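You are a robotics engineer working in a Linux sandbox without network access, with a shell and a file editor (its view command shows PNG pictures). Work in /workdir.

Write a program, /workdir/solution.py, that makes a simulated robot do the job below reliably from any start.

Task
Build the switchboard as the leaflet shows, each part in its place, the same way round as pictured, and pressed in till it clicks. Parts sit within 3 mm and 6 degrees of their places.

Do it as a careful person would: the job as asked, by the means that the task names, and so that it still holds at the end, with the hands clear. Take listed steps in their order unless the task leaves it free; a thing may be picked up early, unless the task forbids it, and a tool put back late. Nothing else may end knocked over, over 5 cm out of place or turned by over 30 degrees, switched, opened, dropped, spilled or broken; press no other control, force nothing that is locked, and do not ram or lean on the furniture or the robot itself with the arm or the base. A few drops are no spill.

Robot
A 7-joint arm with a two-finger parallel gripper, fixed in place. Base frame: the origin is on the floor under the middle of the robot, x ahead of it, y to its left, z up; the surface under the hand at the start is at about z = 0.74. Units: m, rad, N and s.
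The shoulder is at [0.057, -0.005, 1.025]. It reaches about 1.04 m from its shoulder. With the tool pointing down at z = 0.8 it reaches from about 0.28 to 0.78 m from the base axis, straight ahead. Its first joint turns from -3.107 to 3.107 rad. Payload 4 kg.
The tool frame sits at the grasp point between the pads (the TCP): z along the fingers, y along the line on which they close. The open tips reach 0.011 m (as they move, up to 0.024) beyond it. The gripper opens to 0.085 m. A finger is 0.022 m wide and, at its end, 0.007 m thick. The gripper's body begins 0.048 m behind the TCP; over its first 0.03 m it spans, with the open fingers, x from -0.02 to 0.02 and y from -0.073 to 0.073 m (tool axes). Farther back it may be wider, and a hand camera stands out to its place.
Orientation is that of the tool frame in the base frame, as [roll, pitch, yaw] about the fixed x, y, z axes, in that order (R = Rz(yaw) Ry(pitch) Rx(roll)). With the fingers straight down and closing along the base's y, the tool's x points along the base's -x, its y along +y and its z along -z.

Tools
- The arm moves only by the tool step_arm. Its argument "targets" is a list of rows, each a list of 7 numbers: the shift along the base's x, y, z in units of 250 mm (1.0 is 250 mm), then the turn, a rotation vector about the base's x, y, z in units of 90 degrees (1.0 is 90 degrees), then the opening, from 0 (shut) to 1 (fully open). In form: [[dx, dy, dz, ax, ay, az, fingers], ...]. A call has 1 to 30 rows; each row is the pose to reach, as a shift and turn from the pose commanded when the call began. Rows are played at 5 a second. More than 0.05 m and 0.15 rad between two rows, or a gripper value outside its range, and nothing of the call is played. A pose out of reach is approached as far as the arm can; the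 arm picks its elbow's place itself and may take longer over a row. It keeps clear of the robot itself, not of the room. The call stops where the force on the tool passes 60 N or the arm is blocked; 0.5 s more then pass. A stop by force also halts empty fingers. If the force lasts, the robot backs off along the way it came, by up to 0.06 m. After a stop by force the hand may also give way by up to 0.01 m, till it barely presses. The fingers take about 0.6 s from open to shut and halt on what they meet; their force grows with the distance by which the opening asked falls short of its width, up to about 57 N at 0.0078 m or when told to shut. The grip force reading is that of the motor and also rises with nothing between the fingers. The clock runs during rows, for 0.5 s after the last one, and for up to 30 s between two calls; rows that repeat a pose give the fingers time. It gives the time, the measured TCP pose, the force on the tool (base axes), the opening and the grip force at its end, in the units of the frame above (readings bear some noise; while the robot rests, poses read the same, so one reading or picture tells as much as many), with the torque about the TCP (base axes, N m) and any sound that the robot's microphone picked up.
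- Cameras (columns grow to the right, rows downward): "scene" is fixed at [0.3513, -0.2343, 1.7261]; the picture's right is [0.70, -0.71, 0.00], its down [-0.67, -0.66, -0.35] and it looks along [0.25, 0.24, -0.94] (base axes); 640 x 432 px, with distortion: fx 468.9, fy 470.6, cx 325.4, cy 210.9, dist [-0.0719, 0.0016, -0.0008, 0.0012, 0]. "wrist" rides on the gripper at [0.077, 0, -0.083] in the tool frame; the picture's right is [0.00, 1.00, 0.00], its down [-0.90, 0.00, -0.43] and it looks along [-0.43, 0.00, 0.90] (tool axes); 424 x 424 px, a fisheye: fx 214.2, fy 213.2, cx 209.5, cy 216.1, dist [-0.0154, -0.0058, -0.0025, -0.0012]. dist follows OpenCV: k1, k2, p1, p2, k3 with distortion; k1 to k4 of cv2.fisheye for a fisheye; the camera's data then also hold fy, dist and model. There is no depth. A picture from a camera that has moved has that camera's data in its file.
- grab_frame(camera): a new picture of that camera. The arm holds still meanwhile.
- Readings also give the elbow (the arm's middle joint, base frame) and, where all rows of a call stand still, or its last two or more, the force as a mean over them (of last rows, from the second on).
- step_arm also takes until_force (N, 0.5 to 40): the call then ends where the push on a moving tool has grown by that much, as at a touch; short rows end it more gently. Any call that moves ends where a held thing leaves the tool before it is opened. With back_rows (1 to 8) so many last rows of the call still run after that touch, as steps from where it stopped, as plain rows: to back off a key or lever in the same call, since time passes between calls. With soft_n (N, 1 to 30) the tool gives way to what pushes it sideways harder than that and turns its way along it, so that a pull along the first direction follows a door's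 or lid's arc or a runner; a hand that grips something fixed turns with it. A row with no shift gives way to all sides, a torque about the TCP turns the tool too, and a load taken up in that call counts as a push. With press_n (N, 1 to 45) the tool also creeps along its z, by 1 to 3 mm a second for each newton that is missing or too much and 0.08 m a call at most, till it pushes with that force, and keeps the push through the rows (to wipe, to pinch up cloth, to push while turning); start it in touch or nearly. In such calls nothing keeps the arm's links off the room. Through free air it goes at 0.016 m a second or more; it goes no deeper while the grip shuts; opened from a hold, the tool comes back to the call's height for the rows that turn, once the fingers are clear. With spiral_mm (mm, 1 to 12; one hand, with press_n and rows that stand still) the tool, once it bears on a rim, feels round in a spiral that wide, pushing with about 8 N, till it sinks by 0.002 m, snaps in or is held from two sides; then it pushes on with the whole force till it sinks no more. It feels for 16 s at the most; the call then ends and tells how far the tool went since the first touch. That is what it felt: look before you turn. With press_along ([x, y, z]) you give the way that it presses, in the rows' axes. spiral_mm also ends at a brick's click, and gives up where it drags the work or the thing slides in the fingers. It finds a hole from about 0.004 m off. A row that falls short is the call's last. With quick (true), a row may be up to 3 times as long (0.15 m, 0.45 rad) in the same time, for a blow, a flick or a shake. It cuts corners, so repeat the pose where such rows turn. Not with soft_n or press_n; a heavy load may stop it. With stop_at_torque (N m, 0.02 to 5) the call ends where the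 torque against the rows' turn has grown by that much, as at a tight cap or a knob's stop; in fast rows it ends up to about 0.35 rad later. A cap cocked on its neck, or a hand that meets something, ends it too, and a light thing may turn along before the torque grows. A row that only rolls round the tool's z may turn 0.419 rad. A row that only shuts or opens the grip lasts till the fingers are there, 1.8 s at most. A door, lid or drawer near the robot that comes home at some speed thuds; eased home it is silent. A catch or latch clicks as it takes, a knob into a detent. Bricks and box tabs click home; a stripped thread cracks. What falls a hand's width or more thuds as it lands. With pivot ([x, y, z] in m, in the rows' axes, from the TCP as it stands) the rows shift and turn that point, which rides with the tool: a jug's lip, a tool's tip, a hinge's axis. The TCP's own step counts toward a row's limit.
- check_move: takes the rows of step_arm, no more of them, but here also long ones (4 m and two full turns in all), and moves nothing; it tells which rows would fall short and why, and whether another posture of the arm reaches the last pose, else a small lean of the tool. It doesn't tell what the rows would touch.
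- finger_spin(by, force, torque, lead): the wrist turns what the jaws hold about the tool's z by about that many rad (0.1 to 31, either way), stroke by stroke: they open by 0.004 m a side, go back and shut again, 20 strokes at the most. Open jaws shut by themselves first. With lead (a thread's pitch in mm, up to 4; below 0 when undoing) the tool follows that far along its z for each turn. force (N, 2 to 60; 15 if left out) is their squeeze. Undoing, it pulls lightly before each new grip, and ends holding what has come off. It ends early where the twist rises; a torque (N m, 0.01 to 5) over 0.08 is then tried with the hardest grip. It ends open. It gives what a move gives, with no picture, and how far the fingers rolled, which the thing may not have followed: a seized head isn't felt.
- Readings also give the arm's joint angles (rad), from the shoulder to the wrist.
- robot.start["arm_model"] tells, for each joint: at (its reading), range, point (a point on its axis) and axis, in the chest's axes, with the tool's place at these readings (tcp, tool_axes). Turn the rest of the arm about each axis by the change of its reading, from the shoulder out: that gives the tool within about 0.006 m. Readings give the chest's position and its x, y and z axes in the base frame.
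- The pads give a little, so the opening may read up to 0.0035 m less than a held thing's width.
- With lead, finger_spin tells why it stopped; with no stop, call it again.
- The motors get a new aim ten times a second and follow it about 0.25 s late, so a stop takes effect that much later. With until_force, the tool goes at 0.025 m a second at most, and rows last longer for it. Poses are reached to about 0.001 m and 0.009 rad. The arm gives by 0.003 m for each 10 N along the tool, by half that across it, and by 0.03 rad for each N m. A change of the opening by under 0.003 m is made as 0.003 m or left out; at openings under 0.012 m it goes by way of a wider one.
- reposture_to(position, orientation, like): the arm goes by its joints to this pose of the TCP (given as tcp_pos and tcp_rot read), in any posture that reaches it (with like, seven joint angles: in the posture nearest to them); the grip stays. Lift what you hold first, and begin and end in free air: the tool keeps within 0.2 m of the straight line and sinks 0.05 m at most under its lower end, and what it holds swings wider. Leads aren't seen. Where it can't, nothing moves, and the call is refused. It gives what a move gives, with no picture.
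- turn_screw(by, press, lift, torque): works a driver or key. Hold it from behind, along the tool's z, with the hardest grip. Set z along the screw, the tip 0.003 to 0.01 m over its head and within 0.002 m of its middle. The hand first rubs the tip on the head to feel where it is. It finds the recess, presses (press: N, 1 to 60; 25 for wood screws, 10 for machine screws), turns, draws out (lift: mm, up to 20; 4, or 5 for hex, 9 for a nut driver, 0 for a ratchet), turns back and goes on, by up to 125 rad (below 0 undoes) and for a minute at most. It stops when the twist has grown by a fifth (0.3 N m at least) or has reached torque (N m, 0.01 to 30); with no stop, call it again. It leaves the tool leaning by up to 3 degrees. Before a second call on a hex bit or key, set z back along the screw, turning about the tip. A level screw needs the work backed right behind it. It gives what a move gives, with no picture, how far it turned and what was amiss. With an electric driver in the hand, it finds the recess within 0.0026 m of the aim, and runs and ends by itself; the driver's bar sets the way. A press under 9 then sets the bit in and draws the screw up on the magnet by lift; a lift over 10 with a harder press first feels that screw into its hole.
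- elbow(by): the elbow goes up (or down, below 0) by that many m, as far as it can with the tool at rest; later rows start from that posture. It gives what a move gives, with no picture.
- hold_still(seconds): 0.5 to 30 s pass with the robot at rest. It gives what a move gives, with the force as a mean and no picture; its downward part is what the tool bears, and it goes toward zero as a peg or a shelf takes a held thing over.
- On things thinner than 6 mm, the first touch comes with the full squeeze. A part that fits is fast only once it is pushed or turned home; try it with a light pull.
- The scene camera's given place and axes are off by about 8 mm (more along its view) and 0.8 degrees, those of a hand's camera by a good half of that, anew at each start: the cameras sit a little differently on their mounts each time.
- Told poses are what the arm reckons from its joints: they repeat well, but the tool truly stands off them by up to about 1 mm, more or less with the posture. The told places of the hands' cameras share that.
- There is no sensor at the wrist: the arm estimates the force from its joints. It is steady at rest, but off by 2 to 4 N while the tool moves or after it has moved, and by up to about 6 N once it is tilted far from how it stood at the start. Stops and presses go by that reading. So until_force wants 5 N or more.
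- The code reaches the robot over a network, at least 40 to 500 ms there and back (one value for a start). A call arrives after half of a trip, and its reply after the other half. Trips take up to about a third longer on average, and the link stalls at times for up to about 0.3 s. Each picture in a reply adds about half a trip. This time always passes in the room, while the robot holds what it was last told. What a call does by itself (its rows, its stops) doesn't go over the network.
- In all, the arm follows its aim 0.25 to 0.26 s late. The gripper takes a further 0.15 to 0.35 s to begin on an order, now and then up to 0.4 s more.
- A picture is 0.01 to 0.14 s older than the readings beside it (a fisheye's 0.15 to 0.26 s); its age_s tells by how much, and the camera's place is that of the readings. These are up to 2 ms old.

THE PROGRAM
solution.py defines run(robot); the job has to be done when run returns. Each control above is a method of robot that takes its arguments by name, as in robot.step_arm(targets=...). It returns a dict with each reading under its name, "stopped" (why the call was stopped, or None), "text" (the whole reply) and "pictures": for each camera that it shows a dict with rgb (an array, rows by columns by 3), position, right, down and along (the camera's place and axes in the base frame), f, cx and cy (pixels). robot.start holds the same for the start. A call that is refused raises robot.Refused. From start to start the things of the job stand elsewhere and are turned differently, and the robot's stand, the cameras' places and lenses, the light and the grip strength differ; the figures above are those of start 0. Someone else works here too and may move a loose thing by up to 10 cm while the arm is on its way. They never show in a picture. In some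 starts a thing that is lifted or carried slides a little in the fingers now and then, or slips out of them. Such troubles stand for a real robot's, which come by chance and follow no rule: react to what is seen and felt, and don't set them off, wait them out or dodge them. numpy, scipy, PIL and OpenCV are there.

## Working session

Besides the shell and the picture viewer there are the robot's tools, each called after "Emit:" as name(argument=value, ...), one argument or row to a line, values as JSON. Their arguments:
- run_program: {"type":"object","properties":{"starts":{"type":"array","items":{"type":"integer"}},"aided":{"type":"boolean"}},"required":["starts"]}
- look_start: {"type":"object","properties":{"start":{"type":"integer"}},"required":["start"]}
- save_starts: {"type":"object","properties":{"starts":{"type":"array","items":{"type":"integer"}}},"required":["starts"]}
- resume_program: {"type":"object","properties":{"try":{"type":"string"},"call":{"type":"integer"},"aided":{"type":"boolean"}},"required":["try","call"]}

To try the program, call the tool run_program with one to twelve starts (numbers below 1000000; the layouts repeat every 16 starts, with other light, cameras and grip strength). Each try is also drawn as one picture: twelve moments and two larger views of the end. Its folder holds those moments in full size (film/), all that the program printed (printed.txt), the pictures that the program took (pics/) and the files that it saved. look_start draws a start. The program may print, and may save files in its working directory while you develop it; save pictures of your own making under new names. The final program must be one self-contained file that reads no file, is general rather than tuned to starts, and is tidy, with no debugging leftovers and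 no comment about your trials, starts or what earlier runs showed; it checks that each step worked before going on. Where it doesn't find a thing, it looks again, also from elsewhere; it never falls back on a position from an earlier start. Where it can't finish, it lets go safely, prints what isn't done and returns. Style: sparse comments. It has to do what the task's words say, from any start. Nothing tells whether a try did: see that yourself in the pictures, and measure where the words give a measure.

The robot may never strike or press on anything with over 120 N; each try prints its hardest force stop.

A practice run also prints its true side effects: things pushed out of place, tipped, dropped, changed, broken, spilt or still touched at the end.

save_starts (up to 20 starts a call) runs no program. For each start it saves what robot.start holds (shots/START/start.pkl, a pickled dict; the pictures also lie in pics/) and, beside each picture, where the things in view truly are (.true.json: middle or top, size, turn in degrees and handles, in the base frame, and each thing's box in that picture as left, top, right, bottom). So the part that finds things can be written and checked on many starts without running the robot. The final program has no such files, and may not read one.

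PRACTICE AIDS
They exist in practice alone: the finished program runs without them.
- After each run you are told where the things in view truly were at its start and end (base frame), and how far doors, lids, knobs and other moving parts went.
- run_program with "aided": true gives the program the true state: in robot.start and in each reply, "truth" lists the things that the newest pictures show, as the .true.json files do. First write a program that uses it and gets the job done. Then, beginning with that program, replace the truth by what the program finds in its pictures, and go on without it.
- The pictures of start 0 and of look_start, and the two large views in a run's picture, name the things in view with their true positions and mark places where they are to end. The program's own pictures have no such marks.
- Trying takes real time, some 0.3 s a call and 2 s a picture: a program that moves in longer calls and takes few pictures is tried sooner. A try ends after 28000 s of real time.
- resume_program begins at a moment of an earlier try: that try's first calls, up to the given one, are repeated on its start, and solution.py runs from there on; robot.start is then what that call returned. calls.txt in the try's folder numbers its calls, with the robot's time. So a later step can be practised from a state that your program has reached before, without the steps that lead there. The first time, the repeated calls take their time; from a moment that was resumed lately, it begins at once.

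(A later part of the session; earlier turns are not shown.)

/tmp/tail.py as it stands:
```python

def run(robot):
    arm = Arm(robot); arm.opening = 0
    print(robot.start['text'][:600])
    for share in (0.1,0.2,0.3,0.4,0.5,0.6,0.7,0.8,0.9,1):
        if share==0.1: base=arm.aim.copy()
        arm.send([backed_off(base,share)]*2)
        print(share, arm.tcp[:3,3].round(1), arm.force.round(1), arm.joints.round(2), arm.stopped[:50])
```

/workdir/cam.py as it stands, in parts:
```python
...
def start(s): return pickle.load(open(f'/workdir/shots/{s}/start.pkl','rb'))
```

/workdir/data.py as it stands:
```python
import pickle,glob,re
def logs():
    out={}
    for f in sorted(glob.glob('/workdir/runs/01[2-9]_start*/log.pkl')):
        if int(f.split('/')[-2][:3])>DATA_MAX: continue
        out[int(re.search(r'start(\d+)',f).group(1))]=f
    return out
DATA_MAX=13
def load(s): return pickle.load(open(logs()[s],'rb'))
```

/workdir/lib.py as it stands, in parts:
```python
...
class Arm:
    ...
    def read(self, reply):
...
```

View /workdir/runs/033_start1006/film.png

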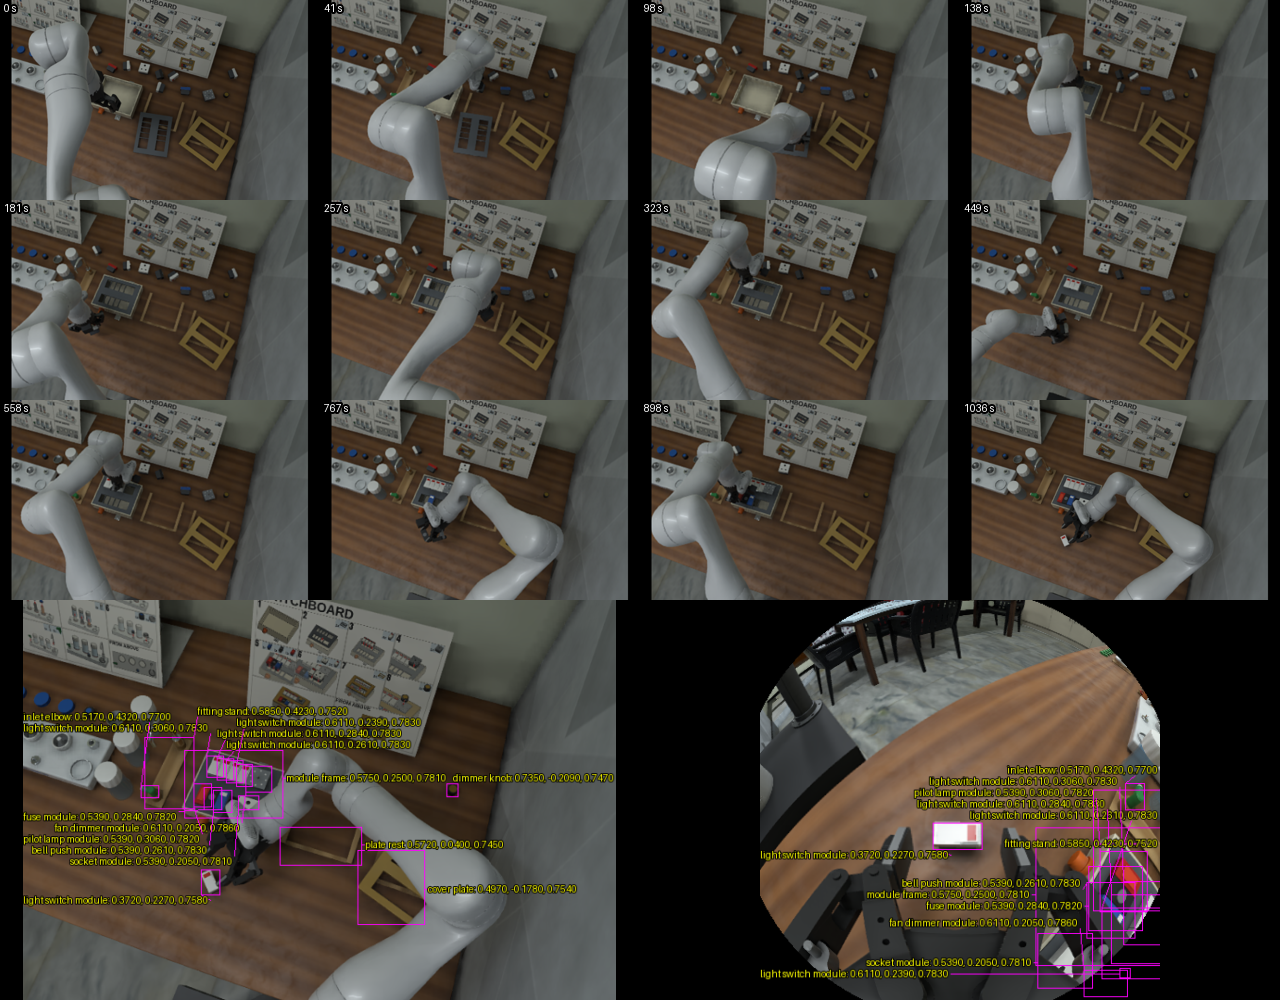

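```bash
cd /workdir; cat mk_resume.py; cat debug_tail.py; cat dev.py | head -80; cat runs/033_start1006/pics/542_wrist.json; head -3 runs/033_start1006/calls.txt
```

```text
"""usage: mk_resume.py RUN done  -> solution.py that takes up the job with so many parts built in"""
from dev import *
import sys
run,done=sys.argv[1],int(sys.argv[2]); P,R=log(run)
err=P[max(P)]['error']; box=R[0]['others'][0][1]
import zlib,base64
rm=Room([lview(P[i],err,4) for i in range(16)]); blob=base64.b64encode(zlib.compress(pickle.dumps(rm.__dict__)))
missed=[[*map(float,sys.argv[3:5]),750]] if len(sys.argv)>3 else []
src=open('lib.py').read()+f'''
def _prepare(self):
    self.arm.fingers(self.arm.width+0.0) if False else None
    self.arm.play([shifted(self.arm.aim, Z*(980-self.arm.aim[2,3]))])
    self.arm.fingers(FULL_OPENING)
    self.arm.reposture(HOME, self.arm.kinematics.solve(HOME[None], 0.0)[0][0])
    self.mount.error=np.array({err.tolist()}); self.mount.doubt=4
    views=[self.look()]; self.room=Room(views)
    box=Thing('box',np.array({box.tolist()})); self.pilot.box=box.frame
    import zlib,base64,pickle; self.room.__dict__.update(pickle.loads(zlib.decompress(base64.b64decode({blob!r}))))
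    views+=self.view_table()+self.view_box(); self.missed0=[np.array(m) for m in {missed}]
    self.board=[box]+[Thing(k,box.frame@pose(p)) for k,p in STEPS[:{done}]]
    self.done=self.arm.catches={done}
    self.take_stock(views)
Job.prepare=_prepare
'''
src=src.replace("self.missed.clear()","self.missed=self.missed0; self.missed0=[]")
src=src.replace("for kind, _ in STEPS:","for kind, _ in STEPS[self.done:]:")
src=src.replace("self.mount = Mount(robot.start['pictures']['wrist'], self.arm.tcp)","self.mount = Mount(robot.grab_frame(camera='wrist')['pictures']['wrist'], self.arm.tcp)")
src=src.replace("model = start['arm_model']",f"model = start.get('arm_model') or {__import__('cam').start(int(run.split('start')[1]))['arm_model']!r}")
open('solution.py','w').write(src+open('debug_tail.py').read())


import pickle, time, traceback
MAXS=9
def _instrument():
    import functools
    G=globals(); out=open('trace.txt','w'); pk=open('log.pkl','wb'); depth=[0]; S={}
    def say(*a): print(f"{S.get('t',0):6.1f}",' '*depth[0]+' '.join(str(x) for x in a),file=out,flush=True)
    def fmt(x):
        if isinstance(x,Thing): return f'<{x.kind} {x.middle.round(1).tolist()} up{x.frame[2,:3].round(2).tolist()} yaw {heading(x.frame[:,0]):.0f} m {getattr(x,"match",0):.2f}>'
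        if isinstance(x,Grip): return f'<grip {"xyz"[np.abs(x.tool[:3,1]).argmax()]} w{x.width} o{x.opening} c{x.cost:.1f}{" skew"*x.skew}>'
        if isinstance(x,np.ndarray) and x.shape==(4,4):
            y,l=yaw_and_lean(x) if x[2,2]<-0.3 else (heading(x[:,0]),x[2,:3]*10)
            return f'[{x[0,3]:.1f},{x[1,3]:.1f},{x[2,3]:.1f} y{y:.0f} l{l[0]:.0f},{l[1]:.0f}]'
        if isinstance(x,tuple): return ' '.join(fmt(y) for y in x)
        if isinstance(x,(bool,int,float,str,np.bool_)) or x is None: return str(x)
        return ''
    def wrap_(owner,name,after=None,entry=True):
        f=getattr(owner,name) if owner else G[name]
        @functools.wraps(f)
        def g(*a,**k):
            args=fmt(a)
            if entry: say(name,args)
            depth[0]+=1; t0=time.process_time()
            try: r=f(*a,**k)
            except Trouble as e:
                depth[0]-=1; say(name,'!!',type(e).__name__,e); raise
            depth[0]-=1
            if after: say(name,'' if entry else args,'->',fmt(r),after(*a),f'({time.process_time()-t0:.1f}s)')
            return r
        if owner: setattr(owner,name,g)
        else: G[name]=g
    st=lambda arm,*a:f'tcp {fmt(arm.tcp)} F {arm.force.round().tolist()} w {arm.width:.1f} clicks {arm.clicks} q {arm.joints.round(1).tolist()} {arm.stopped[:60]}'
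    for n in 'feel','push','fingers','reposture': wrap_(Arm,n,st,False)
    wrap_(Pilot,'travel',lambda p,*a:st(p.arm),False)
    for n in 'pick','lay','drag','insert','press','fasten','search','put_down': wrap_(Job,n)
    wrap_(Job,'choose',lambda *a:'',False); wrap_(Job,'aim',lambda j,*a:'hand '+fmt(j.held)+' tcp '+fmt(j.arm.tcp),False)
    wrap_(Job,'take_stock',lambda j,*a:'\n'+'\n'.join('          '+fmt(t)+truth(t) for t in j.others()),False)
    def truth(t):
        T=[u for u in S.get('all',{}).values() if t.kind.split()[0] in u['name'] and (t.kind=='knob')==('knob' in u['name'])]
        if not T: return ''
        u=min(T,key=lambda u:np.linalg.norm(np.array(u['centre'])*1e3-t.middle))
        return f" TRUE d {(np.array(u['centre'])*1e3-t.middle).round(1).tolist()} yaw {u['yaw']} tilt {u['tilt']}"
    def keep(tag):
        def after(t,v,*a):
            pickle.dump(dict(tag=tag,kind=t.kind,frame=t.frame,n=S['n'],before=S['before'],others=[(o.kind,o.frame) for o in S['job'].others(t) if o.frame is not S['before']]),pk); pk.flush()
            return fmt(t)+f' pic {S["n"]}'+truth(t)+f' lead {t.lead:.2f}'
        return after
    for n in 'refit','refit_held':
        def pre(f):
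            def g(t,*a): S['before']=t.frame; return f(t,*a)
            return g
        G[n]=pre(G[n]); wrap_(None,n,keep(n),False)
    read=Arm.read
    def rd(self,reply):
        S['t']=reply.get('time_s',0)
        for row in reply.get('text','').splitlines():
            if not row.startswith(('time_s','tcp_','wrist_force','mean force','torque','grip_width','grasp_force','joint angles','elbow','joints allow','chest ','stopped','stops so far','taken')): say('##',row[:160])
        if reply.get('stopped') and 'as much as was asked' not in reply['stopped']: say('## stopped',reply['stopped'][:200])
        read(self,reply)
    Arm.read=rd
    look=Job.look
    def lk(self):
        S['job']=self; v=look(self); S['n']=S.get('n',-1)+1; r=S['reply']; p=dict(r['pictures']['wrist']); p['rgb']=cv2.imencode('.jpg',p['rgb'],[1,97])[1]
        pickle.dump(dict(tag='pic',n=S['n'],t=S['t'],pic=p,tcp=self.arm.tcp,opening=self.arm.width,joints=self.arm.joints,truth=r.get('truth'),error=self.mount.error,doubt=self.mount.doubt),pk); pk.flush()
        return v
    Job.look=lk
    tour=Job.tour
    def tr(self,*a): S['keep']=70; return tour(self,*a)
    Job.tour=tr
    ch=Job.choose
    def c2(self,*a): S['keep']=0; return ch(self,*a)
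    Job.choose=c2
    se=Job.search
    def s2(self):
        S['ns']=S.get('ns',0)+1
        if S['ns']>MAXS: raise SystemExit('too many searches')
        return se(self)
    Job.search=s2
    run0=G['run']
    def run1(robot):
        t0=time.time(); gf=robot.grab_frame
        def grab(**k):
            reply=S['reply']=gf(**k)
            if reply.get('truth'):
                S['all']={k:u for k,u in S.get('all',{}).items() if S['t']-k[0]<S.get('keep',0)}
                S['all'].update({(S['t'],i):u for i,u in enumerate(reply['truth'])})
            return reply
        robot.grab_frame=grab
        try: run0(robot)
        except SystemExit as e: print(e)
        except Exception: print(traceback.format_exc()[-700:])
        print(f'robot {S["t"]:.0f}s real {time.time()-t0:.0f}s cpu {time.process_time():.0f}s pics {S.get("n")} rss {__import__("resource").getrusage(0).ru_maxrss//1000}')
    G['run']=run1
_instrument()
from lib import *
import data,pickle,time
np.set_printoptions(precision=2,suppress=True,linewidth=200)
KIND={'module frame':'frame','cover plate':'cover','light switch module':'switch','bell push module':'bell push','pilot lamp module':'lamp','fuse module':'fuse','fan dimmer module':'dimmer','socket module':'socket','dimmer knob':'knob'}
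def draw(view,things,f=3,half=None,size=None):
    im=cv2.resize(np.clip((view.rgb[...,::-1]/255.)**0.75*290,0,255).astype(np.uint8),None,fx=f,fy=f,interpolation=cv2.INTER_CUBIC)
    for t in things:
        P=view.back@t.frame
        pts,found,across,w=view.match(t.model,P,1.5)
        u=(view.pixels(apply(P,pts))+0.5)*f-0.5
        for (x,y),k in zip(u.round().astype(int),w): cv2.circle(im,(int(x),int(y)),1,(0,255,0) if k>0.3 else (0,0,255),-1)
    if half:
        m=((view.pixels(spot(view.back,things[0].middle))+0.5)*f).astype(int).clip(0,424*f-1); im=cv2.copyMakeBorder(im,half,half,half,half,0)[m[1]:m[1]+2*half,m[0]:m[0]+2*half]
    if size: im=cv2.resize(im,(size,size),interpolation=cv2.INTER_AREA)
    return im
def sheet(T,n,name='v/a.png'):
    T=list(T)
    while len(T)%n: T.append(T[0]*0)
    cv2.imwrite(name,np.vstack([np.hstack(T[i:i+n]) for i in range(0,len(T),n)]))
def truths(L):
    out={}
    for l in L:
        for t in l['truth'] or []:
            if t['name'] in KIND: out[(t['name'],)+tuple(np.round(np.array(t['centre'][:2])/0.015).astype(int))]=t
    res=[]
    for t in out.values():
        if all(np.linalg.norm(np.subtract(t['centre'],o['centre']))>0.005 for o in res): res.append(t)
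    return res
def views(s,tags,cal=None):
    L=data.load(s); m=Mount(L[1]['pic'],L[1]['tcp'])
    if cal is not None: m.error=cal; m.doubt=4
    return L,m,[View(l['pic'],l['opening'],m) for l in L if l['tag'] in tags]
def log(run):
    P,R={},[]
    with open(f'/workdir/runs/{run}/log.pkl','rb') as f:
        while True:
            try: e=pickle.load(f)
            except Exception: break
            if e['tag']=='pic': P[e['n']]=e
            else: R.append(e)
    return P,R
def lview(e,error=None,doubt=None):
    p=dict(e['pic']); p['rgb']=cv2.imdecode(p['rgb'],1)
    m=Mount(p,e['tcp']); m.error=e['error'] if error is None else error; m.doubt=doubt or e['doubt']
    v=View(p,e['opening'],m); v.m=m; v.tcp=e['tcp']; return v
def row(T): return np.r_[T[:3,3],turn_of(T[:3,:3])]
def state(run,n,P=None,R=None,survey=None):
    """room and things as known just before picture n"""
    if P is None: P,R=log(run)
    err=P[max(P)]['error']; V=[lview(P[i],err,4) for i in range(16)]
    room=Room(V)
    r=[r for r in R if r['n']<=n][-1]
    things=[Thing(k,f) for k,f in r['others']]+[Thing(r['kind'],r['frame'])]
    if survey: V=[lview(P[i]) for i in survey]
    return room,things,V
def jobat(run,s,n,P=None,R=None,survey=range(16)):
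    import cam
    if P is None: P,R=log(run)
    room,things,V=state(run,n,P,R); 
    first=[r for r in R][0]; 
    if survey!=range(16): V=[lview(P[i]) for i in survey]; r=[r for r in R if r['n']>max(survey)]; first=r[0] if r else R[-1]
    room.measure(V,[Thing(k,f) for k,f in first['others']]+[Thing(first['kind'],first['before'])])
    class Rb: pass
    rob=Rb(); rob.start=cam.start(s); job=Job(rob); job.room=room; job.pilot.box=things[0].frame
    job.board=things[:1]; job.loose=things[1:]
    job.arm.tcp=job.arm.aim=P[n]['tcp']; job.arm.joints=P[n]['joints']
    return job
{"position": [0.3715, 0.0967, 0.7898], "right": [-1.0, -0.0025, -0.0039], "down": [-0.0047, 0.481, 0.8766], "along": [-0.0004, 0.8766, -0.481], "f": 214.2, "cx": 209.5, "cy": 216.1, "fy": 213.2, "dist": [-0.0154, -0.0058, -0.0025, -0.0012], "model": "fisheye", "age_s": 0.216}1 8.3 s reposture_to
2 8.5 s grab_frame
3 12.2 s step_arm
```

```bash
cd /workdir; cat > solution.py <<'EOF'
def run(robot):
    r = robot.hold_still(seconds=0.5)
    print(r['text'])
    for by in (0.05, 0.1, 0.2):
        try:
            r = robot.elbow(by=by)
            print(by, r['text'])
        except robot.Refused as e:
            print('refused', e)
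EOF
python - <<'EOF'
import cam
s=cam.start(14); print(s['arm_model']['range'])
EOF
```

```text
[[-3.05433, 3.05433], [-2.19911, 2.19911], [-3.05433, 3.05433], [0.03491, 2.53073], [-3.05433, 3.05433], [-2.04204, 2.04204], [-3.05433, 3.05433]]
```

Emit:
resume_program(
  try="033_start1006",
  call=499,
)

```text
start 1006: the program ran to its end; ended at 1042 s after 4 calls; force stops 0; side effects: none; picture: runs/034_start1006/film.png
truly, at the start (base frame, m): module frame middle [0.464, 0.047, 0.75], turned -171.0 degrees; light switch module middle [0.775, 0.441, 0.751], turned -45.0 degrees; light switch module middle [0.737, 0.27, 0.751], turned 111.0 degrees; light switch module middle [0.753, 0.048, 0.751], turned 54.0 degrees; light switch module middle [0.847, -0.215, 0.751], turned 121.0 degrees; fan dimmer module middle [0.702, -0.132, 0.761], turned -57.0 degrees; pilot lamp module middle [0.704, 0.334, 0.751], turned 168.0 degrees; fuse module middle [0.74, 0.109, 0.751], turned 124.0 degrees; bell push module middle [0.696, -0.027, 0.751], turned -168.0 degrees; light switch module middle [0.677, 0.084, 0.751], turned -90.0 degrees; socket module middle [0.743, 0.183, 0.756], turned -86.0 degrees; dimmer knob middle [0.735, -0.209, 0.747], turned -9.0 degrees; cover plate middle [0.497, -0.178, 0.754], turned 71.0 degrees; plate rest middle [0.572, 0.04, 0.745], turned -90.0 degrees; inlet elbow middle [0.517, 0.432, 0.77], turned -90.0 degrees
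truly, at the end (base frame, m): module frame middle [0.575, 0.25, 0.781], turned -90.0 degrees; light switch module middle [0.372, 0.227, 0.758], turned -45.0 degrees; light switch module middle [0.611, 0.261, 0.783], turned -89.0 degrees; light switch module middle [0.611, 0.284, 0.783], turned -90.0 degrees; light switch module middle [0.611, 0.239, 0.783], turned -90.0 degrees; fan dimmer module middle [0.611, 0.205, 0.786], turned -90.0 degrees; pilot lamp module middle [0.539, 0.306, 0.782], turned -90.0 degrees; fuse module middle [0.539, 0.284, 0.782], turned 90.0 degrees; bell push module middle [0.539, 0.261, 0.783], turned -90.0 degrees; light switch module middle [0.611, 0.306, 0.783], turned -90.0 degrees; socket module middle [0.539, 0.205, 0.781], turned -90.0 degrees; dimmer knob middle [0.735, -0.209, 0.747], turned -9.0 degrees; cover plate middle [0.497, -0.178, 0.754], turned 71.0 degrees; inlet elbow middle [0.517, 0.432, 0.77], turned -90.0 degrees; fitting stand middle [0.585, 0.423, 0.752], turned -90.0 degrees; filter housing middle [0.51, 0.509, 0.79], turned 90.0 degrees
time_s: 1036.7
tcp_pos: [0.3965, 0.2022, 0.8392]
tcp_rot: [-3.138, -0.873, 2.358]
wrist_force: [-0.4, 2.7, -0.9]
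mean force: [-0.37, 2.72, -0.96]
torque: [-0.51, 0.13, -0.15]
grip_width: 0.0581
grasp_force: 0.1
joint angles: [-0.503, 1.229, -1.103, 1.618, 0.248, 1.168, 1.84]
elbow: [0.4019, -0.198, 1.1712]
chest position: [-0.0001, -0.0, 1.0248]
chest axes: [[1.0, 0.0, 0.0], [0.0, 1.0, 0.0], [0.0, 0.0, 1.0]]
0.05 time_s: 1038.2
tcp_pos: [0.3966, 0.2023, 0.8392]
tcp_rot: [-3.138, -0.873, 2.358]
wrist_force: [-0.4, 2.0, 0.8]
torque: [-0.58, -0.2, -0.01]
grip_width: 0.0581
grasp_force: 0.2
joint angles: [-0.412, 1.093, -0.862, 1.621, 0.005, 1.145, 2.068]
elbow: [0.3971, -0.156, 1.223]
chest position: [-0.0001, -0.0, 1.0248]
chest axes: [[1.0, 0.0, 0.0], [0.0, 1.0, 0.0], [0.0, 0.0, 1.0]]
0.1 time_s: 1040.4
tcp_pos: [0.3968, 0.2024, 0.8392]
tcp_rot: [-3.14, -0.871, 2.358]
wrist_force: [-1.7, 2.0, -1.1]
torque: [-0.53, -0.08, -0.12]
grip_width: 0.0581
grasp_force: 0.0
joint angles: [-0.045, 0.89, -0.185, 1.639, -0.524, 1.274, 2.573]
elbow: [0.3862, -0.02, 1.2901]
out of reach, approached as far as the arm can: row 1
chest position: [-0.0001, -0.0, 1.0248]
chest axes: [[1.0, 0.0, 0.0], [0.0, 1.0, 0.0], [0.0, 0.0, 1.0]]
0.2 time_s: 1041.4
tcp_pos: [0.3968, 0.2024, 0.8391]
tcp_rot: [-3.14, -0.871, 2.358]
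wrist_force: [-1.6, 2.0, -1.1]
torque: [-0.52, -0.07, -0.11]
grip_width: 0.0581
grasp_force: 0.0
joint angles: [-0.047, 0.89, -0.185, 1.639, -0.524, 1.274, 2.573]
elbow: [0.386, -0.0212, 1.2899]
out of reach, approached as far as the arm can: row 1
chest position: [-0.0001, -0.0, 1.0248]
chest axes: [[1.0, 0.0, 0.0], [0.0, 1.0, 0.0], [0.0, 0.0, 1.0]]
```

```bash
cd /workdir; cp sol_033.py solution.py; ls runs/033_start1000/pics/*.png | wc -l; python - <<'EOF'
import json,glob,re
fs=sorted(glob.glob('/workdir/runs/033_start1000/pics/*wrist.json'))
calls=[l.split() for l in open('/workdir/runs/033_start1000/calls.txt')]
g=[c for c in calls if c[-1]=='grab_frame']
print(len(fs),len(g))
for f,c in list(zip(fs[1:],g))[-75:]:
    j=json.load(open(f)); print(f.split('/')[-1][:3],c[0],c[1],j['position'],j['along'])
EOF
```

```text
144
143 142
350 306 652.8 [0.7679, -0.2208, 0.9478] [0.0566, -0.1709, -0.9836]
353 309 656.6 [0.7685, -0.2322, 0.883] [0.0557, -0.1714, -0.9836]
365 320 678.6 [0.3908, 0.2029, 0.9374] [-0.002, -0.4318, -0.902]
368 323 682.4 [0.3912, 0.2, 0.8667] [-0.0054, -0.4326, -0.9016]
373 328 693.8 [0.6109, 0.1119, 0.9396] [-0.0011, 0.4324, -0.9017]
393 347 726.6 [0.7446, -0.108, 0.937] [-0.3825, -0.1884, -0.9046]
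396 350 730.4 [0.7439, -0.1078, 0.8666] [-0.3835, -0.1885, -0.9042]
400 354 739.1 [0.6106, 0.0788, 0.9396] [-0.0008, 0.4286, -0.9034]
417 370 763.3 [0.7086, -0.123, 0.9365] [0.0286, 0.4313, -0.9018]
420 373 767.1 [0.7088, -0.1209, 0.8663] [0.0244, 0.4313, -0.9019]
424 377 774.9 [0.5391, 0.134, 0.9385] [0.0005, 0.4354, -0.9003]
442 394 804.5 [0.7333, 0.1126, 0.9364] [0.0221, -0.432, -0.9016]
445 397 808.3 [0.7321, 0.1113, 0.8667] [0.0246, -0.4266, -0.9041]
450 402 819.6 [0.5388, 0.1583, 0.9394] [-0.0007, 0.4248, -0.9053]
471 422 856.0 [0.6762, 0.3034, 0.9373] [0.2195, -0.363, -0.9056]
474 425 859.9 [0.6754, 0.3032, 0.8669] [0.2198, -0.3693, -0.9029]
480 430 871.8 [0.54, 0.1795, 0.9401] [-0.0053, 0.4368, -0.8996]
499 449 902.8 [0.7524, 0.0367, 0.9371] [-0.1364, 0.4052, -0.904]
502 452 906.7 [0.7507, 0.0363, 0.8659] [-0.1341, 0.4122, -0.9012]
506 456 914.6 [0.5395, 0.079, 0.9386] [-0.002, 0.4339, -0.901]
525 474 953.2 [0.4969, 0.2639, 0.904] [-0.4434, -0.3692, -0.8168]
528 477 957.1 [0.4945, 0.2608, 0.8346] [-0.4496, -0.362, -0.8166]
563 510 1023.5 [0.361, 0.168, 0.9796] [-0.2125, -0.161, -0.9638]
565 512 1025.8 [0.3607, 0.2686, 0.9798] [-0.2131, -0.1612, -0.9637]
567 514 1028.1 [0.2657, 0.2964, 0.9801] [-0.2134, -0.1605, -0.9637]
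569 516 1033.1 [0.6994, -0.2083, 1.0302] [-0.1815, 0.1934, -0.9641]
571 518 1035.6 [0.6989, -0.0642, 1.0303] [-0.2153, 0.1551, -0.9641]
573 520 1038.3 [0.6998, 0.0807, 1.0314] [-0.2421, 0.1028, -0.9648]
575 522 1040.8 [0.6999, 0.2252, 1.0303] [-0.2611, 0.0544, -0.9638]
577 524 1043.3 [0.679, 0.3687, 1.0304] [-0.267, 0.0108, -0.9636]
579 526 1046.2 [0.4397, 0.3692, 1.0303] [-0.2674, 0.0105, -0.9636]
581 528 1048.8 [0.4399, 0.1758, 1.0304] [-0.2578, 0.0733, -0.9634]
583 530 1051.5 [0.4387, -0.0166, 1.0303] [-0.2241, 0.1433, -0.9639]
585 532 1054.2 [0.4396, -0.209, 1.0298] [-0.1851, 0.1981, -0.9625]
587 534 1057.7 [0.5745, 0.0169, 0.9892] [-0.0032, 0.7109, -0.7033]
589 536 1061.2 [0.605, 0.1644, 1.0452] [-0.0072, 0.009, -0.9999]
591 538 1064.5 [0.639, 0.2003, 1.0408] [-0.0914, -0.0032, -0.9958]
593 540 1068.0 [0.6793, 0.3233, 1.0035] [-0.3743, -0.4449, -0.8136]
595 542 1071.5 [0.5637, 0.2637, 1.0411] [0.0197, -0.0927, -0.9955]
597 544 1074.8 [0.4574, 0.342, 0.9883] [0.4601, -0.5484, -0.6982]
601 547 1098.8 [0.4619, 0.36, 0.913] [-0.2755, -0.4401, -0.8546]
604 550 1102.6 [0.4601, 0.3577, 0.8435] [-0.2761, -0.4405, -0.8542]
613 559 1120.1 [0.3739, 0.3286, 0.8312] [0.0042, -0.9462, -0.3236]
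616 562 1123.9 [0.3766, 0.309, 0.7684] [-0.0177, -0.9457, -0.3245]
625 571 1140.7 [0.3201, 0.2301, 0.9371] [0.3002, -0.302, -0.9048]
628 574 1144.5 [0.3194, 0.2308, 0.8666] [0.2999, -0.3088, -0.9026]
634 579 1156.9 [0.5392, 0.1119, 0.9393] [0.0021, 0.4316, -0.9021]
655 600 1194.8 [0.5097, -0.0935, 0.9318] [0.0411, -0.4261, -0.9038]
658 603 1198.7 [0.5097, -0.0917, 0.8613] [0.0448, -0.4436, -0.8951]
665 610 1211.1 [0.4547, -0.1117, 0.9798] [-0.2115, 0.0129, -0.9773]
667 612 1213.0 [0.5206, -0.0351, 0.98] [-0.2115, 0.0128, -0.9773]
670 614 1215.3 [0.4661, 0.0481, 0.9799] [-0.2119, 0.0135, -0.9772]
672 616 1219.0 [0.7299, -0.2092, 1.0497] [-0.2556, 0.0783, -0.9636]
674 618 1221.5 [0.7292, -0.0568, 1.0506] [-0.2633, 0.0238, -0.9645]
676 620 1224.0 [0.7297, 0.0952, 1.0497] [-0.2625, -0.0374, -0.9642]
678 622 1226.4 [0.7295, 0.2474, 1.0503] [-0.2495, -0.0885, -0.9643]
680 624 1228.9 [0.6932, 0.3996, 1.0493] [-0.2326, -0.1371, -0.9629]
682 626 1231.8 [0.4799, 0.3988, 1.0494] [-0.2315, -0.1343, -0.9635]
684 628 1234.5 [0.4796, 0.1971, 1.0503] [-0.2545, -0.073, -0.9643]
686 630 1237.3 [0.4804, -0.0062, 1.0498] [-0.2691, 0.0027, -0.9632]
688 632 1240.0 [0.4806, -0.2088, 1.0493] [-0.2597, 0.0751, -0.9628]
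690 634 1244.1 [0.5741, 0.0166, 0.9889] [0.0038, 0.7117, -0.7025]
692 636 1247.6 [0.6047, 0.1648, 1.0454] [-0.0038, 0.0086, -1.0]
694 638 1250.9 [0.6397, 0.1994, 1.0411] [-0.0951, 0.0001, -0.9955]
696 640 1254.4 [0.6792, 0.3231, 1.0036] [-0.3739, -0.4474, -0.8125]
698 642 1257.9 [0.564, 0.2643, 1.0412] [0.0197, -0.0975, -0.9951]
700 644 1261.2 [0.4574, 0.3413, 0.9893] [0.4593, -0.5415, -0.7041]
703 647 1272.9 [0.5948, -0.0082, 0.9336] [-0.3158, -0.2705, -0.9095]
706 650 1276.9 [0.5995, -0.0128, 0.8642] [-0.3177, -0.2777, -0.9066]
711 654 1285.1 [0.5754, 0.0782, 0.931] [-0.0006, 0.4331, -0.9014]
734 677 1329.4 [0.7008, -0.1956, 0.8899] [0.0107, -0.7134, -0.7007]
737 680 1333.4 [0.6992, -0.2043, 0.8218] [0.0162, -0.7133, -0.7007]
747 689 1352.0 [0.4088, 0.3023, 0.9224] [-0.2143, -0.3714, -0.9034]
750 692 1355.8 [0.4084, 0.3019, 0.8517] [-0.2181, -0.3703, -0.903]
755 697 1366.2 [0.6101, 0.0788, 0.9398] [0.0024, 0.4296, -0.903]
```

View /workdir/runs/033_start1000/film.png

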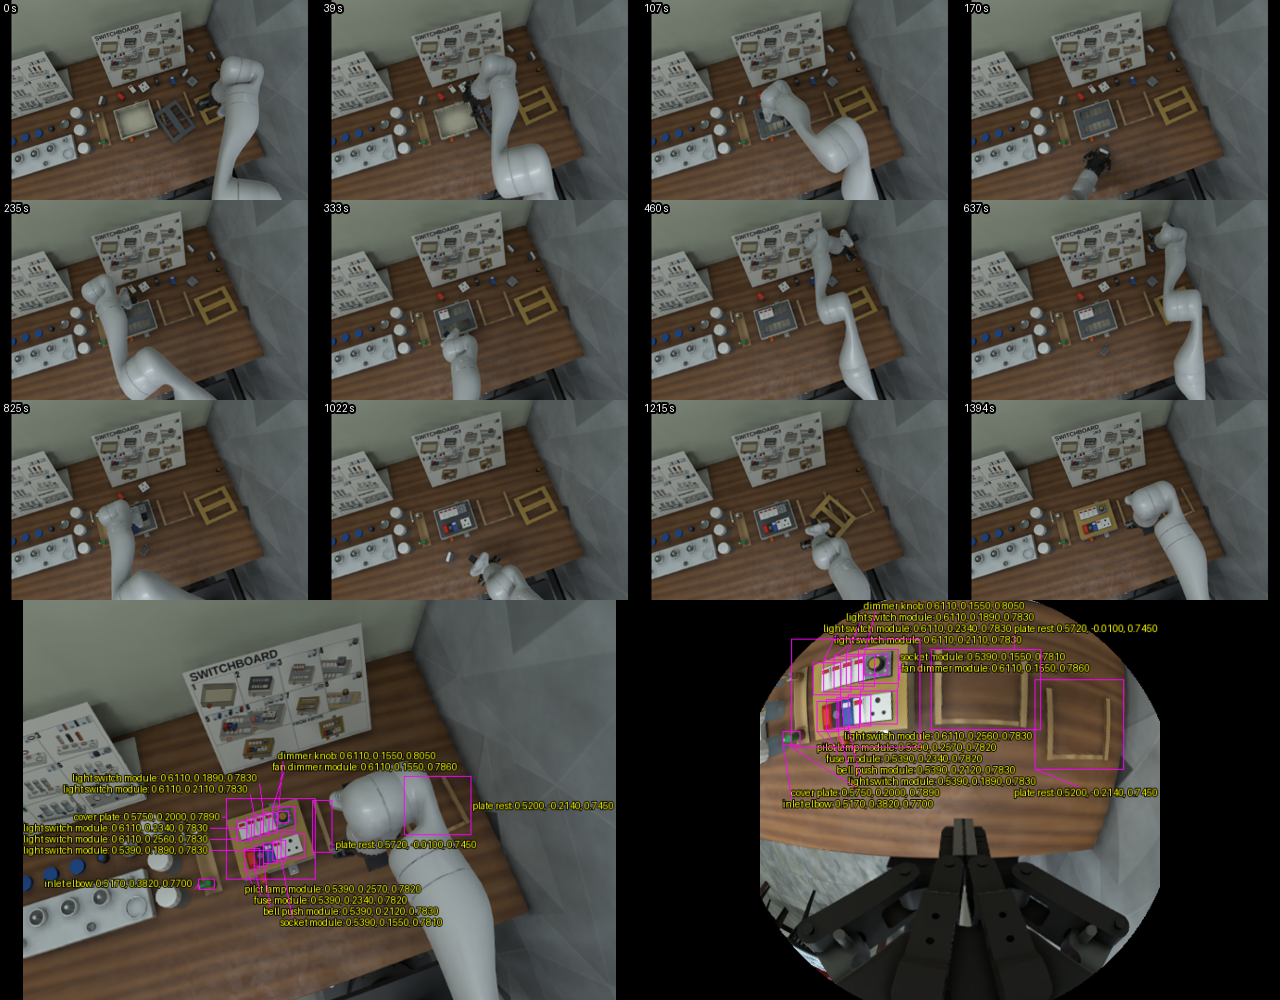

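```bash
cd /workdir; sed -n 474,511p runs/033_start1000/calls.txt | tr '\n' ';'; cat > solution.py <<'EOF'
def run(robot):
    print(robot.start['text'])
    r = robot.grab_frame(camera='wrist')
    r = robot.grab_frame(camera='scene')
EOF
python - <<'EOF'
import cv2,numpy as np
ims=[cv2.imread(f'/workdir/runs/033_start1000/pics/{n}_wrist.png') for n in (525,528,563,565)]
cv2.imwrite('/workdir/v/a.png',np.vstack([np.hstack(ims[:2]),np.hstack(ims[2:])]))
EOF
```

```text
474 953.2 s grab_frame;475 954.7 s step_arm;476 957.0 s step_arm;477 957.1 s grab_frame;478 959.4 s step_arm;479 960.8 s step_arm;480 962.7 s step_arm;481 963.7 s step_arm;482 965.8 s step_arm;483 967.3 s step_arm;484 969.4 s step_arm;485 970.4 s step_arm;486 972.5 s step_arm;487 974.0 s step_arm;488 976.9 s step_arm;489 977.9 s step_arm;490 980.1 s step_arm;491 981.5 s step_arm;492 984.4 s step_arm;493 985.4 s step_arm;494 987.6 s step_arm;495 989.0 s step_arm;496 991.9 s step_arm;497 992.9 s step_arm;498 995.0 s step_arm;499 996.4 s step_arm;500 999.2 s step_arm;501 1000.3 s step_arm;502 1002.5 s step_arm;503 1003.9 s step_arm;504 1008.2 s step_arm;505 1012.2 s step_arm;506 1015.1 s step_arm;507 1016.3 s step_arm;508 1021.6 s step_arm;509 1023.4 s step_arm;510 1023.5 s grab_frame;511 1025.7 s step_arm;
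```

View /workdir/v/a.png

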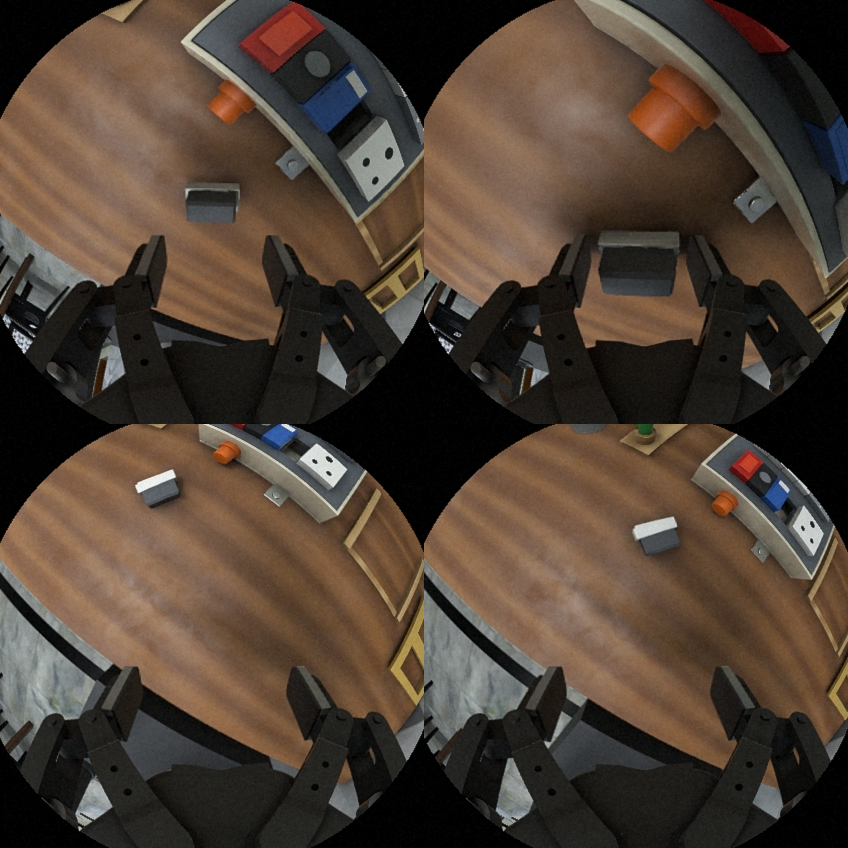

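Emit:
resume_program(
  try="033_start1000",
  call=486,
)

```text
start 1000: the program ran to its end; ended at 973 s after 2 calls; force stops 0; side effects: sb switch4 is still touched; picture: runs/035_start1000/film.png
truly, at the start (base frame, m): module frame middle [0.51, 0.015, 0.752], turned -164.0 degrees; light switch module middle [0.727, 0.337, 0.751], turned -122.0 degrees; light switch module middle [0.736, 0.171, 0.757], turned -70.0 degrees; light switch module middle [0.745, -0.122, 0.751], turned 37.0 degrees; light switch module middle [0.871, -0.216, 0.751], turned -73.0 degrees; fan dimmer module middle [0.675, -0.141, 0.761], turned -154.0 degrees; pilot lamp module middle [0.715, 0.238, 0.757], turned -59.0 degrees; fuse module middle [0.736, 0.036, 0.757], turned -87.0 degrees; bell push module middle [0.713, -0.045, 0.757], turned -93.0 degrees; light switch module middle [0.788, -0.302, 0.751], turned 94.0 degrees; socket module middle [0.727, 0.109, 0.756], turned -72.0 degrees; dimmer knob middle [0.701, -0.311, 0.747], turned 6.0 degrees; cover plate middle [0.52, -0.214, 0.754], turned -85.0 degrees; plate rest middle [0.52, -0.214, 0.745], turned -85.0 degrees; plate rest middle [0.572, -0.01, 0.745], turned -90.0 degrees
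truly, at the end (base frame, m): module frame middle [0.575, 0.2, 0.781], turned -90.0 degrees; light switch module middle [0.611, 0.211, 0.783], turned -90.0 degrees; light switch module middle [0.611, 0.234, 0.783], turned -90.0 degrees; light switch module middle [0.611, 0.256, 0.783], turned -90.0 degrees; light switch module middle [0.611, 0.189, 0.783], turned -90.0 degrees; fan dimmer module middle [0.611, 0.155, 0.786], turned 90.0 degrees; pilot lamp module middle [0.539, 0.257, 0.782], turned 90.0 degrees; fuse module middle [0.539, 0.234, 0.782], turned 90.0 degrees; bell push module middle [0.539, 0.212, 0.783], turned -90.0 degrees; light switch module middle [0.384, 0.292, 0.757], turned 38.0 degrees; socket module middle [0.539, 0.155, 0.781], turned -90.0 degrees; dimmer knob middle [0.701, -0.311, 0.747], turned 6.0 degrees; cover plate middle [0.52, -0.214, 0.754], turned -85.0 degrees; filter housing middle [0.51, 0.459, 0.79], turned 90.0 degrees; fitting stand middle [0.585, 0.373, 0.752], turned -90.0 degrees; filter housing middle [0.597, 0.459, 0.79], turned 90.0 degrees
time_s: 972.5
tcp_pos: [0.3818, 0.2907, 0.7801]
tcp_rot: [-3.14, 0.171, 0.702]
wrist_force: [-0.9, 0.4, 3.2]
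torque: [-0.12, -0.25, -0.04]
grip_width: 0.0388
grasp_force: 64.9
joint angles: [0.654, 0.766, -0.113, 1.702, 0.093, 0.852, -0.11]
elbow: [0.2941, 0.1731, 1.329]
joints allow a turn about the tool's z of: [4.014, -4.014]
chest position: [-0.0001, 0.0, 1.0247]
chest axes: [[1.0, 0.0, 0.0], [0.0, 1.0, 0.0], [0.0, 0.0, 1.0]]
stopped in row 2: the force on the tool changed by as much as was asked; the commanded pose now lies on the row's line, as far along as the tool got
```

```bash
cd /workdir; cp sol_033.py solution.py; ls runs/035_start1000/pics | tail
```

```text
540_wrist.json
540_wrist.png
541_scene.json
541_scene.png
```

```bash
cd /workdir; python - <<'EOF'
import cv2,numpy as np
a=cv2.imread('/workdir/runs/035_start1000/pics/540_wrist.png'); b=cv2.imread('/workdir/runs/035_start1000/pics/541_scene.png')
cv2.imwrite('/workdir/v/a.png',np.hstack([cv2.resize(a,(800,800),interpolation=cv2.INTER_CUBIC),cv2.resize(b[250:430,150:330],(800,800),interpolation=cv2.INTER_CUBIC)]))
EOF
```

```text
(no output)
```

View /workdir/v/a.png

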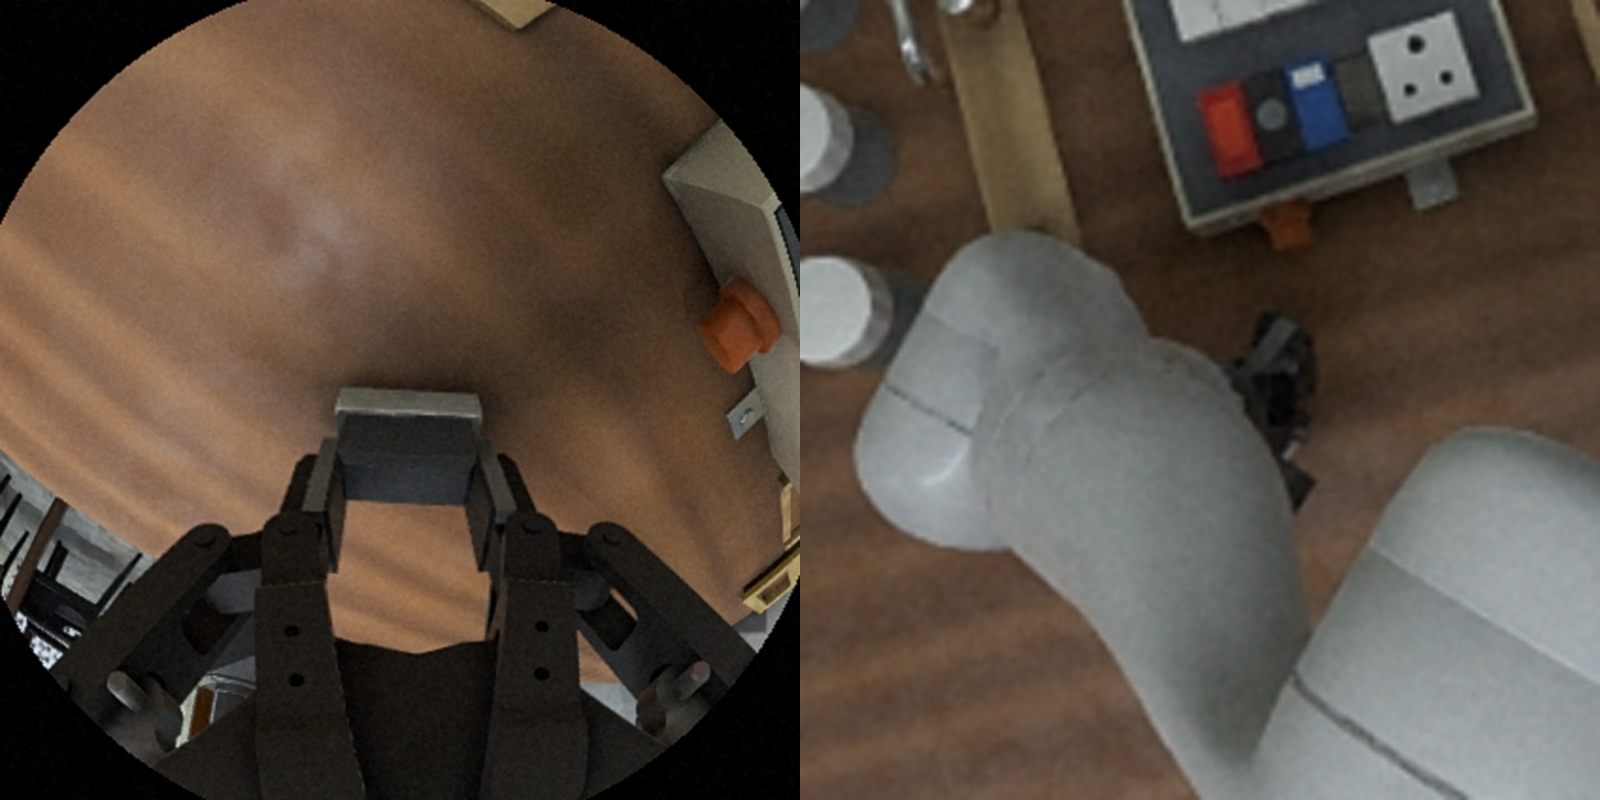

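```bash
cd /workdir; python - <<'EOF'
import re,glob,numpy as np
Q=[]
for f in sorted(glob.glob('runs/03[12]_*/trace.txt')):
    q=np.array([eval(m) for m in re.findall(r'travel.* q (\[[^\]]*\])',open(f).read())])
    n=open(f).read().count('reposture')
    print(f[5:17],len(q),'q3>0.6',(abs(q[:,2])>0.6).sum(),'>0.9',(abs(q[:,2])>0.9).sum(),'max',abs(q[:,2]).max(),'j7>2.6',(abs(q[:,6])>2.6).sum(),'j5>2.4',(abs(q[:,4])>2.4).sum(),'repost',n,'noway',open(f).read().count('NoWay'))
EOF
cat ed.py; cat t_loop.py | head -60
```

```text
031_start56/ 76 q3>0.6 8 >0.9 2 max 1.0 j7>2.6 0 j5>2.4 0 repost 2 noway 0
031_start57/ 125 q3>0.6 26 >0.9 9 max 1.3 j7>2.6 0 j5>2.4 0 repost 6 noway 0
031_start58/ 108 q3>0.6 34 >0.9 10 max 1.3 j7>2.6 0 j5>2.4 0 repost 5 noway 0
031_start59/ 102 q3>0.6 22 >0.9 4 max 1.2 j7>2.6 0 j5>2.4 0 repost 1 noway 0
031_start60/ 120 q3>0.6 26 >0.9 5 max 1.3 j7>2.6 0 j5>2.4 0 repost 2 noway 5
031_start61/ 98 q3>0.6 16 >0.9 7 max 1.3 j7>2.6 1 j5>2.4 0 repost 4 noway 0
031_start62/ 88 q3>0.6 31 >0.9 14 max 1.4 j7>2.6 0 j5>2.4 0 repost 5 noway 0
031_start63/ 84 q3>0.6 18 >0.9 6 max 1.2 j7>2.6 0 j5>2.4 0 repost 1 noway 0
032_start64/ 120 q3>0.6 30 >0.9 6 max 1.2 j7>2.6 0 j5>2.4 0 repost 2 noway 0
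032_start65/ 83 q3>0.6 19 >0.9 6 max 1.2 j7>2.6 0 j5>2.4 0 repost 6 noway 0
032_start66/ 99 q3>0.6 16 >0.9 6 max 1.5 j7>2.6 1 j5>2.4 0 repost 3 noway 0
032_start67/ 91 q3>0.6 21 >0.9 12 max 1.4 j7>2.6 2 j5>2.4 0 repost 3 noway 0
032_start68/ 93 q3>0.6 28 >0.9 13 max 1.7 j7>2.6 1 j5>2.4 0 repost 1 noway 0
032_start69/ 122 q3>0.6 35 >0.9 13 max 1.6 j7>2.6 2 j5>2.4 0 repost 5 noway 0
032_start70/ 88 q3>0.6 23 >0.9 13 max 1.5 j7>2.6 0 j5>2.4 0 repost 3 noway 0
032_start71/ 163 q3>0.6 31 >0.9 14 max 1.2 j7>2.6 1 j5>2.4 0 repost 3 noway 5
def sub(p,a,b):
    p='/workdir/'+(p if p.endswith('tail.py') else 'src/'+p); s=open(p).read(); assert s.count(a)==1,(p,s.count(a),a); open(p,'w').write(s.replace(a,b))
from dev import *
import sys
run,s,n=sys.argv[1],int(sys.argv[2]),int(sys.argv[3]); sv=range(int(sys.argv[4]),int(sys.argv[5])); nb=int(sys.argv[6])
P,R=log(run); job=jobat(run,s,n,P,R,sv); T=job.loose; thing=T[-1]; job.board+=T[:nb]; job.loose=T[nb:]; job.done=nb
print([(t.kind,t.middle.round()) for t in job.others()])
ob=job.obstacles(thing); pl=job.planner; print('spot',pl.free_spot(ob))
O=grips(thing.kind); here=pl.costs(O,thing.frame,ob); print('here',np.isfinite(here).sum(),{(O[i].width) for i in np.nonzero(np.isfinite(here))[0]})
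rests=pl.resting_poses(thing.kind,attitudes(thing.kind)[:3],ob)
there=np.array([pl.costs(O,f,ob) for f in rests]); F=np.isfinite(there)
print(F.sum(1)); A=np.array([F[i*8:i*8+8].any(0) for i in range(3)]+[np.isfinite(here)]).astype(int); print(A@A.T)
r=pl.plan(thing,job.seat(),ob); print(r and (r[0].width,row(r[1]),r[2]))
cv2.imwrite('v/a.png',cv2.applyColorMap(np.uint8(np.clip(ob.heights*2.5,0,255))[::-1,::-1],cv2.COLORMAP_VIRIDIS))
```

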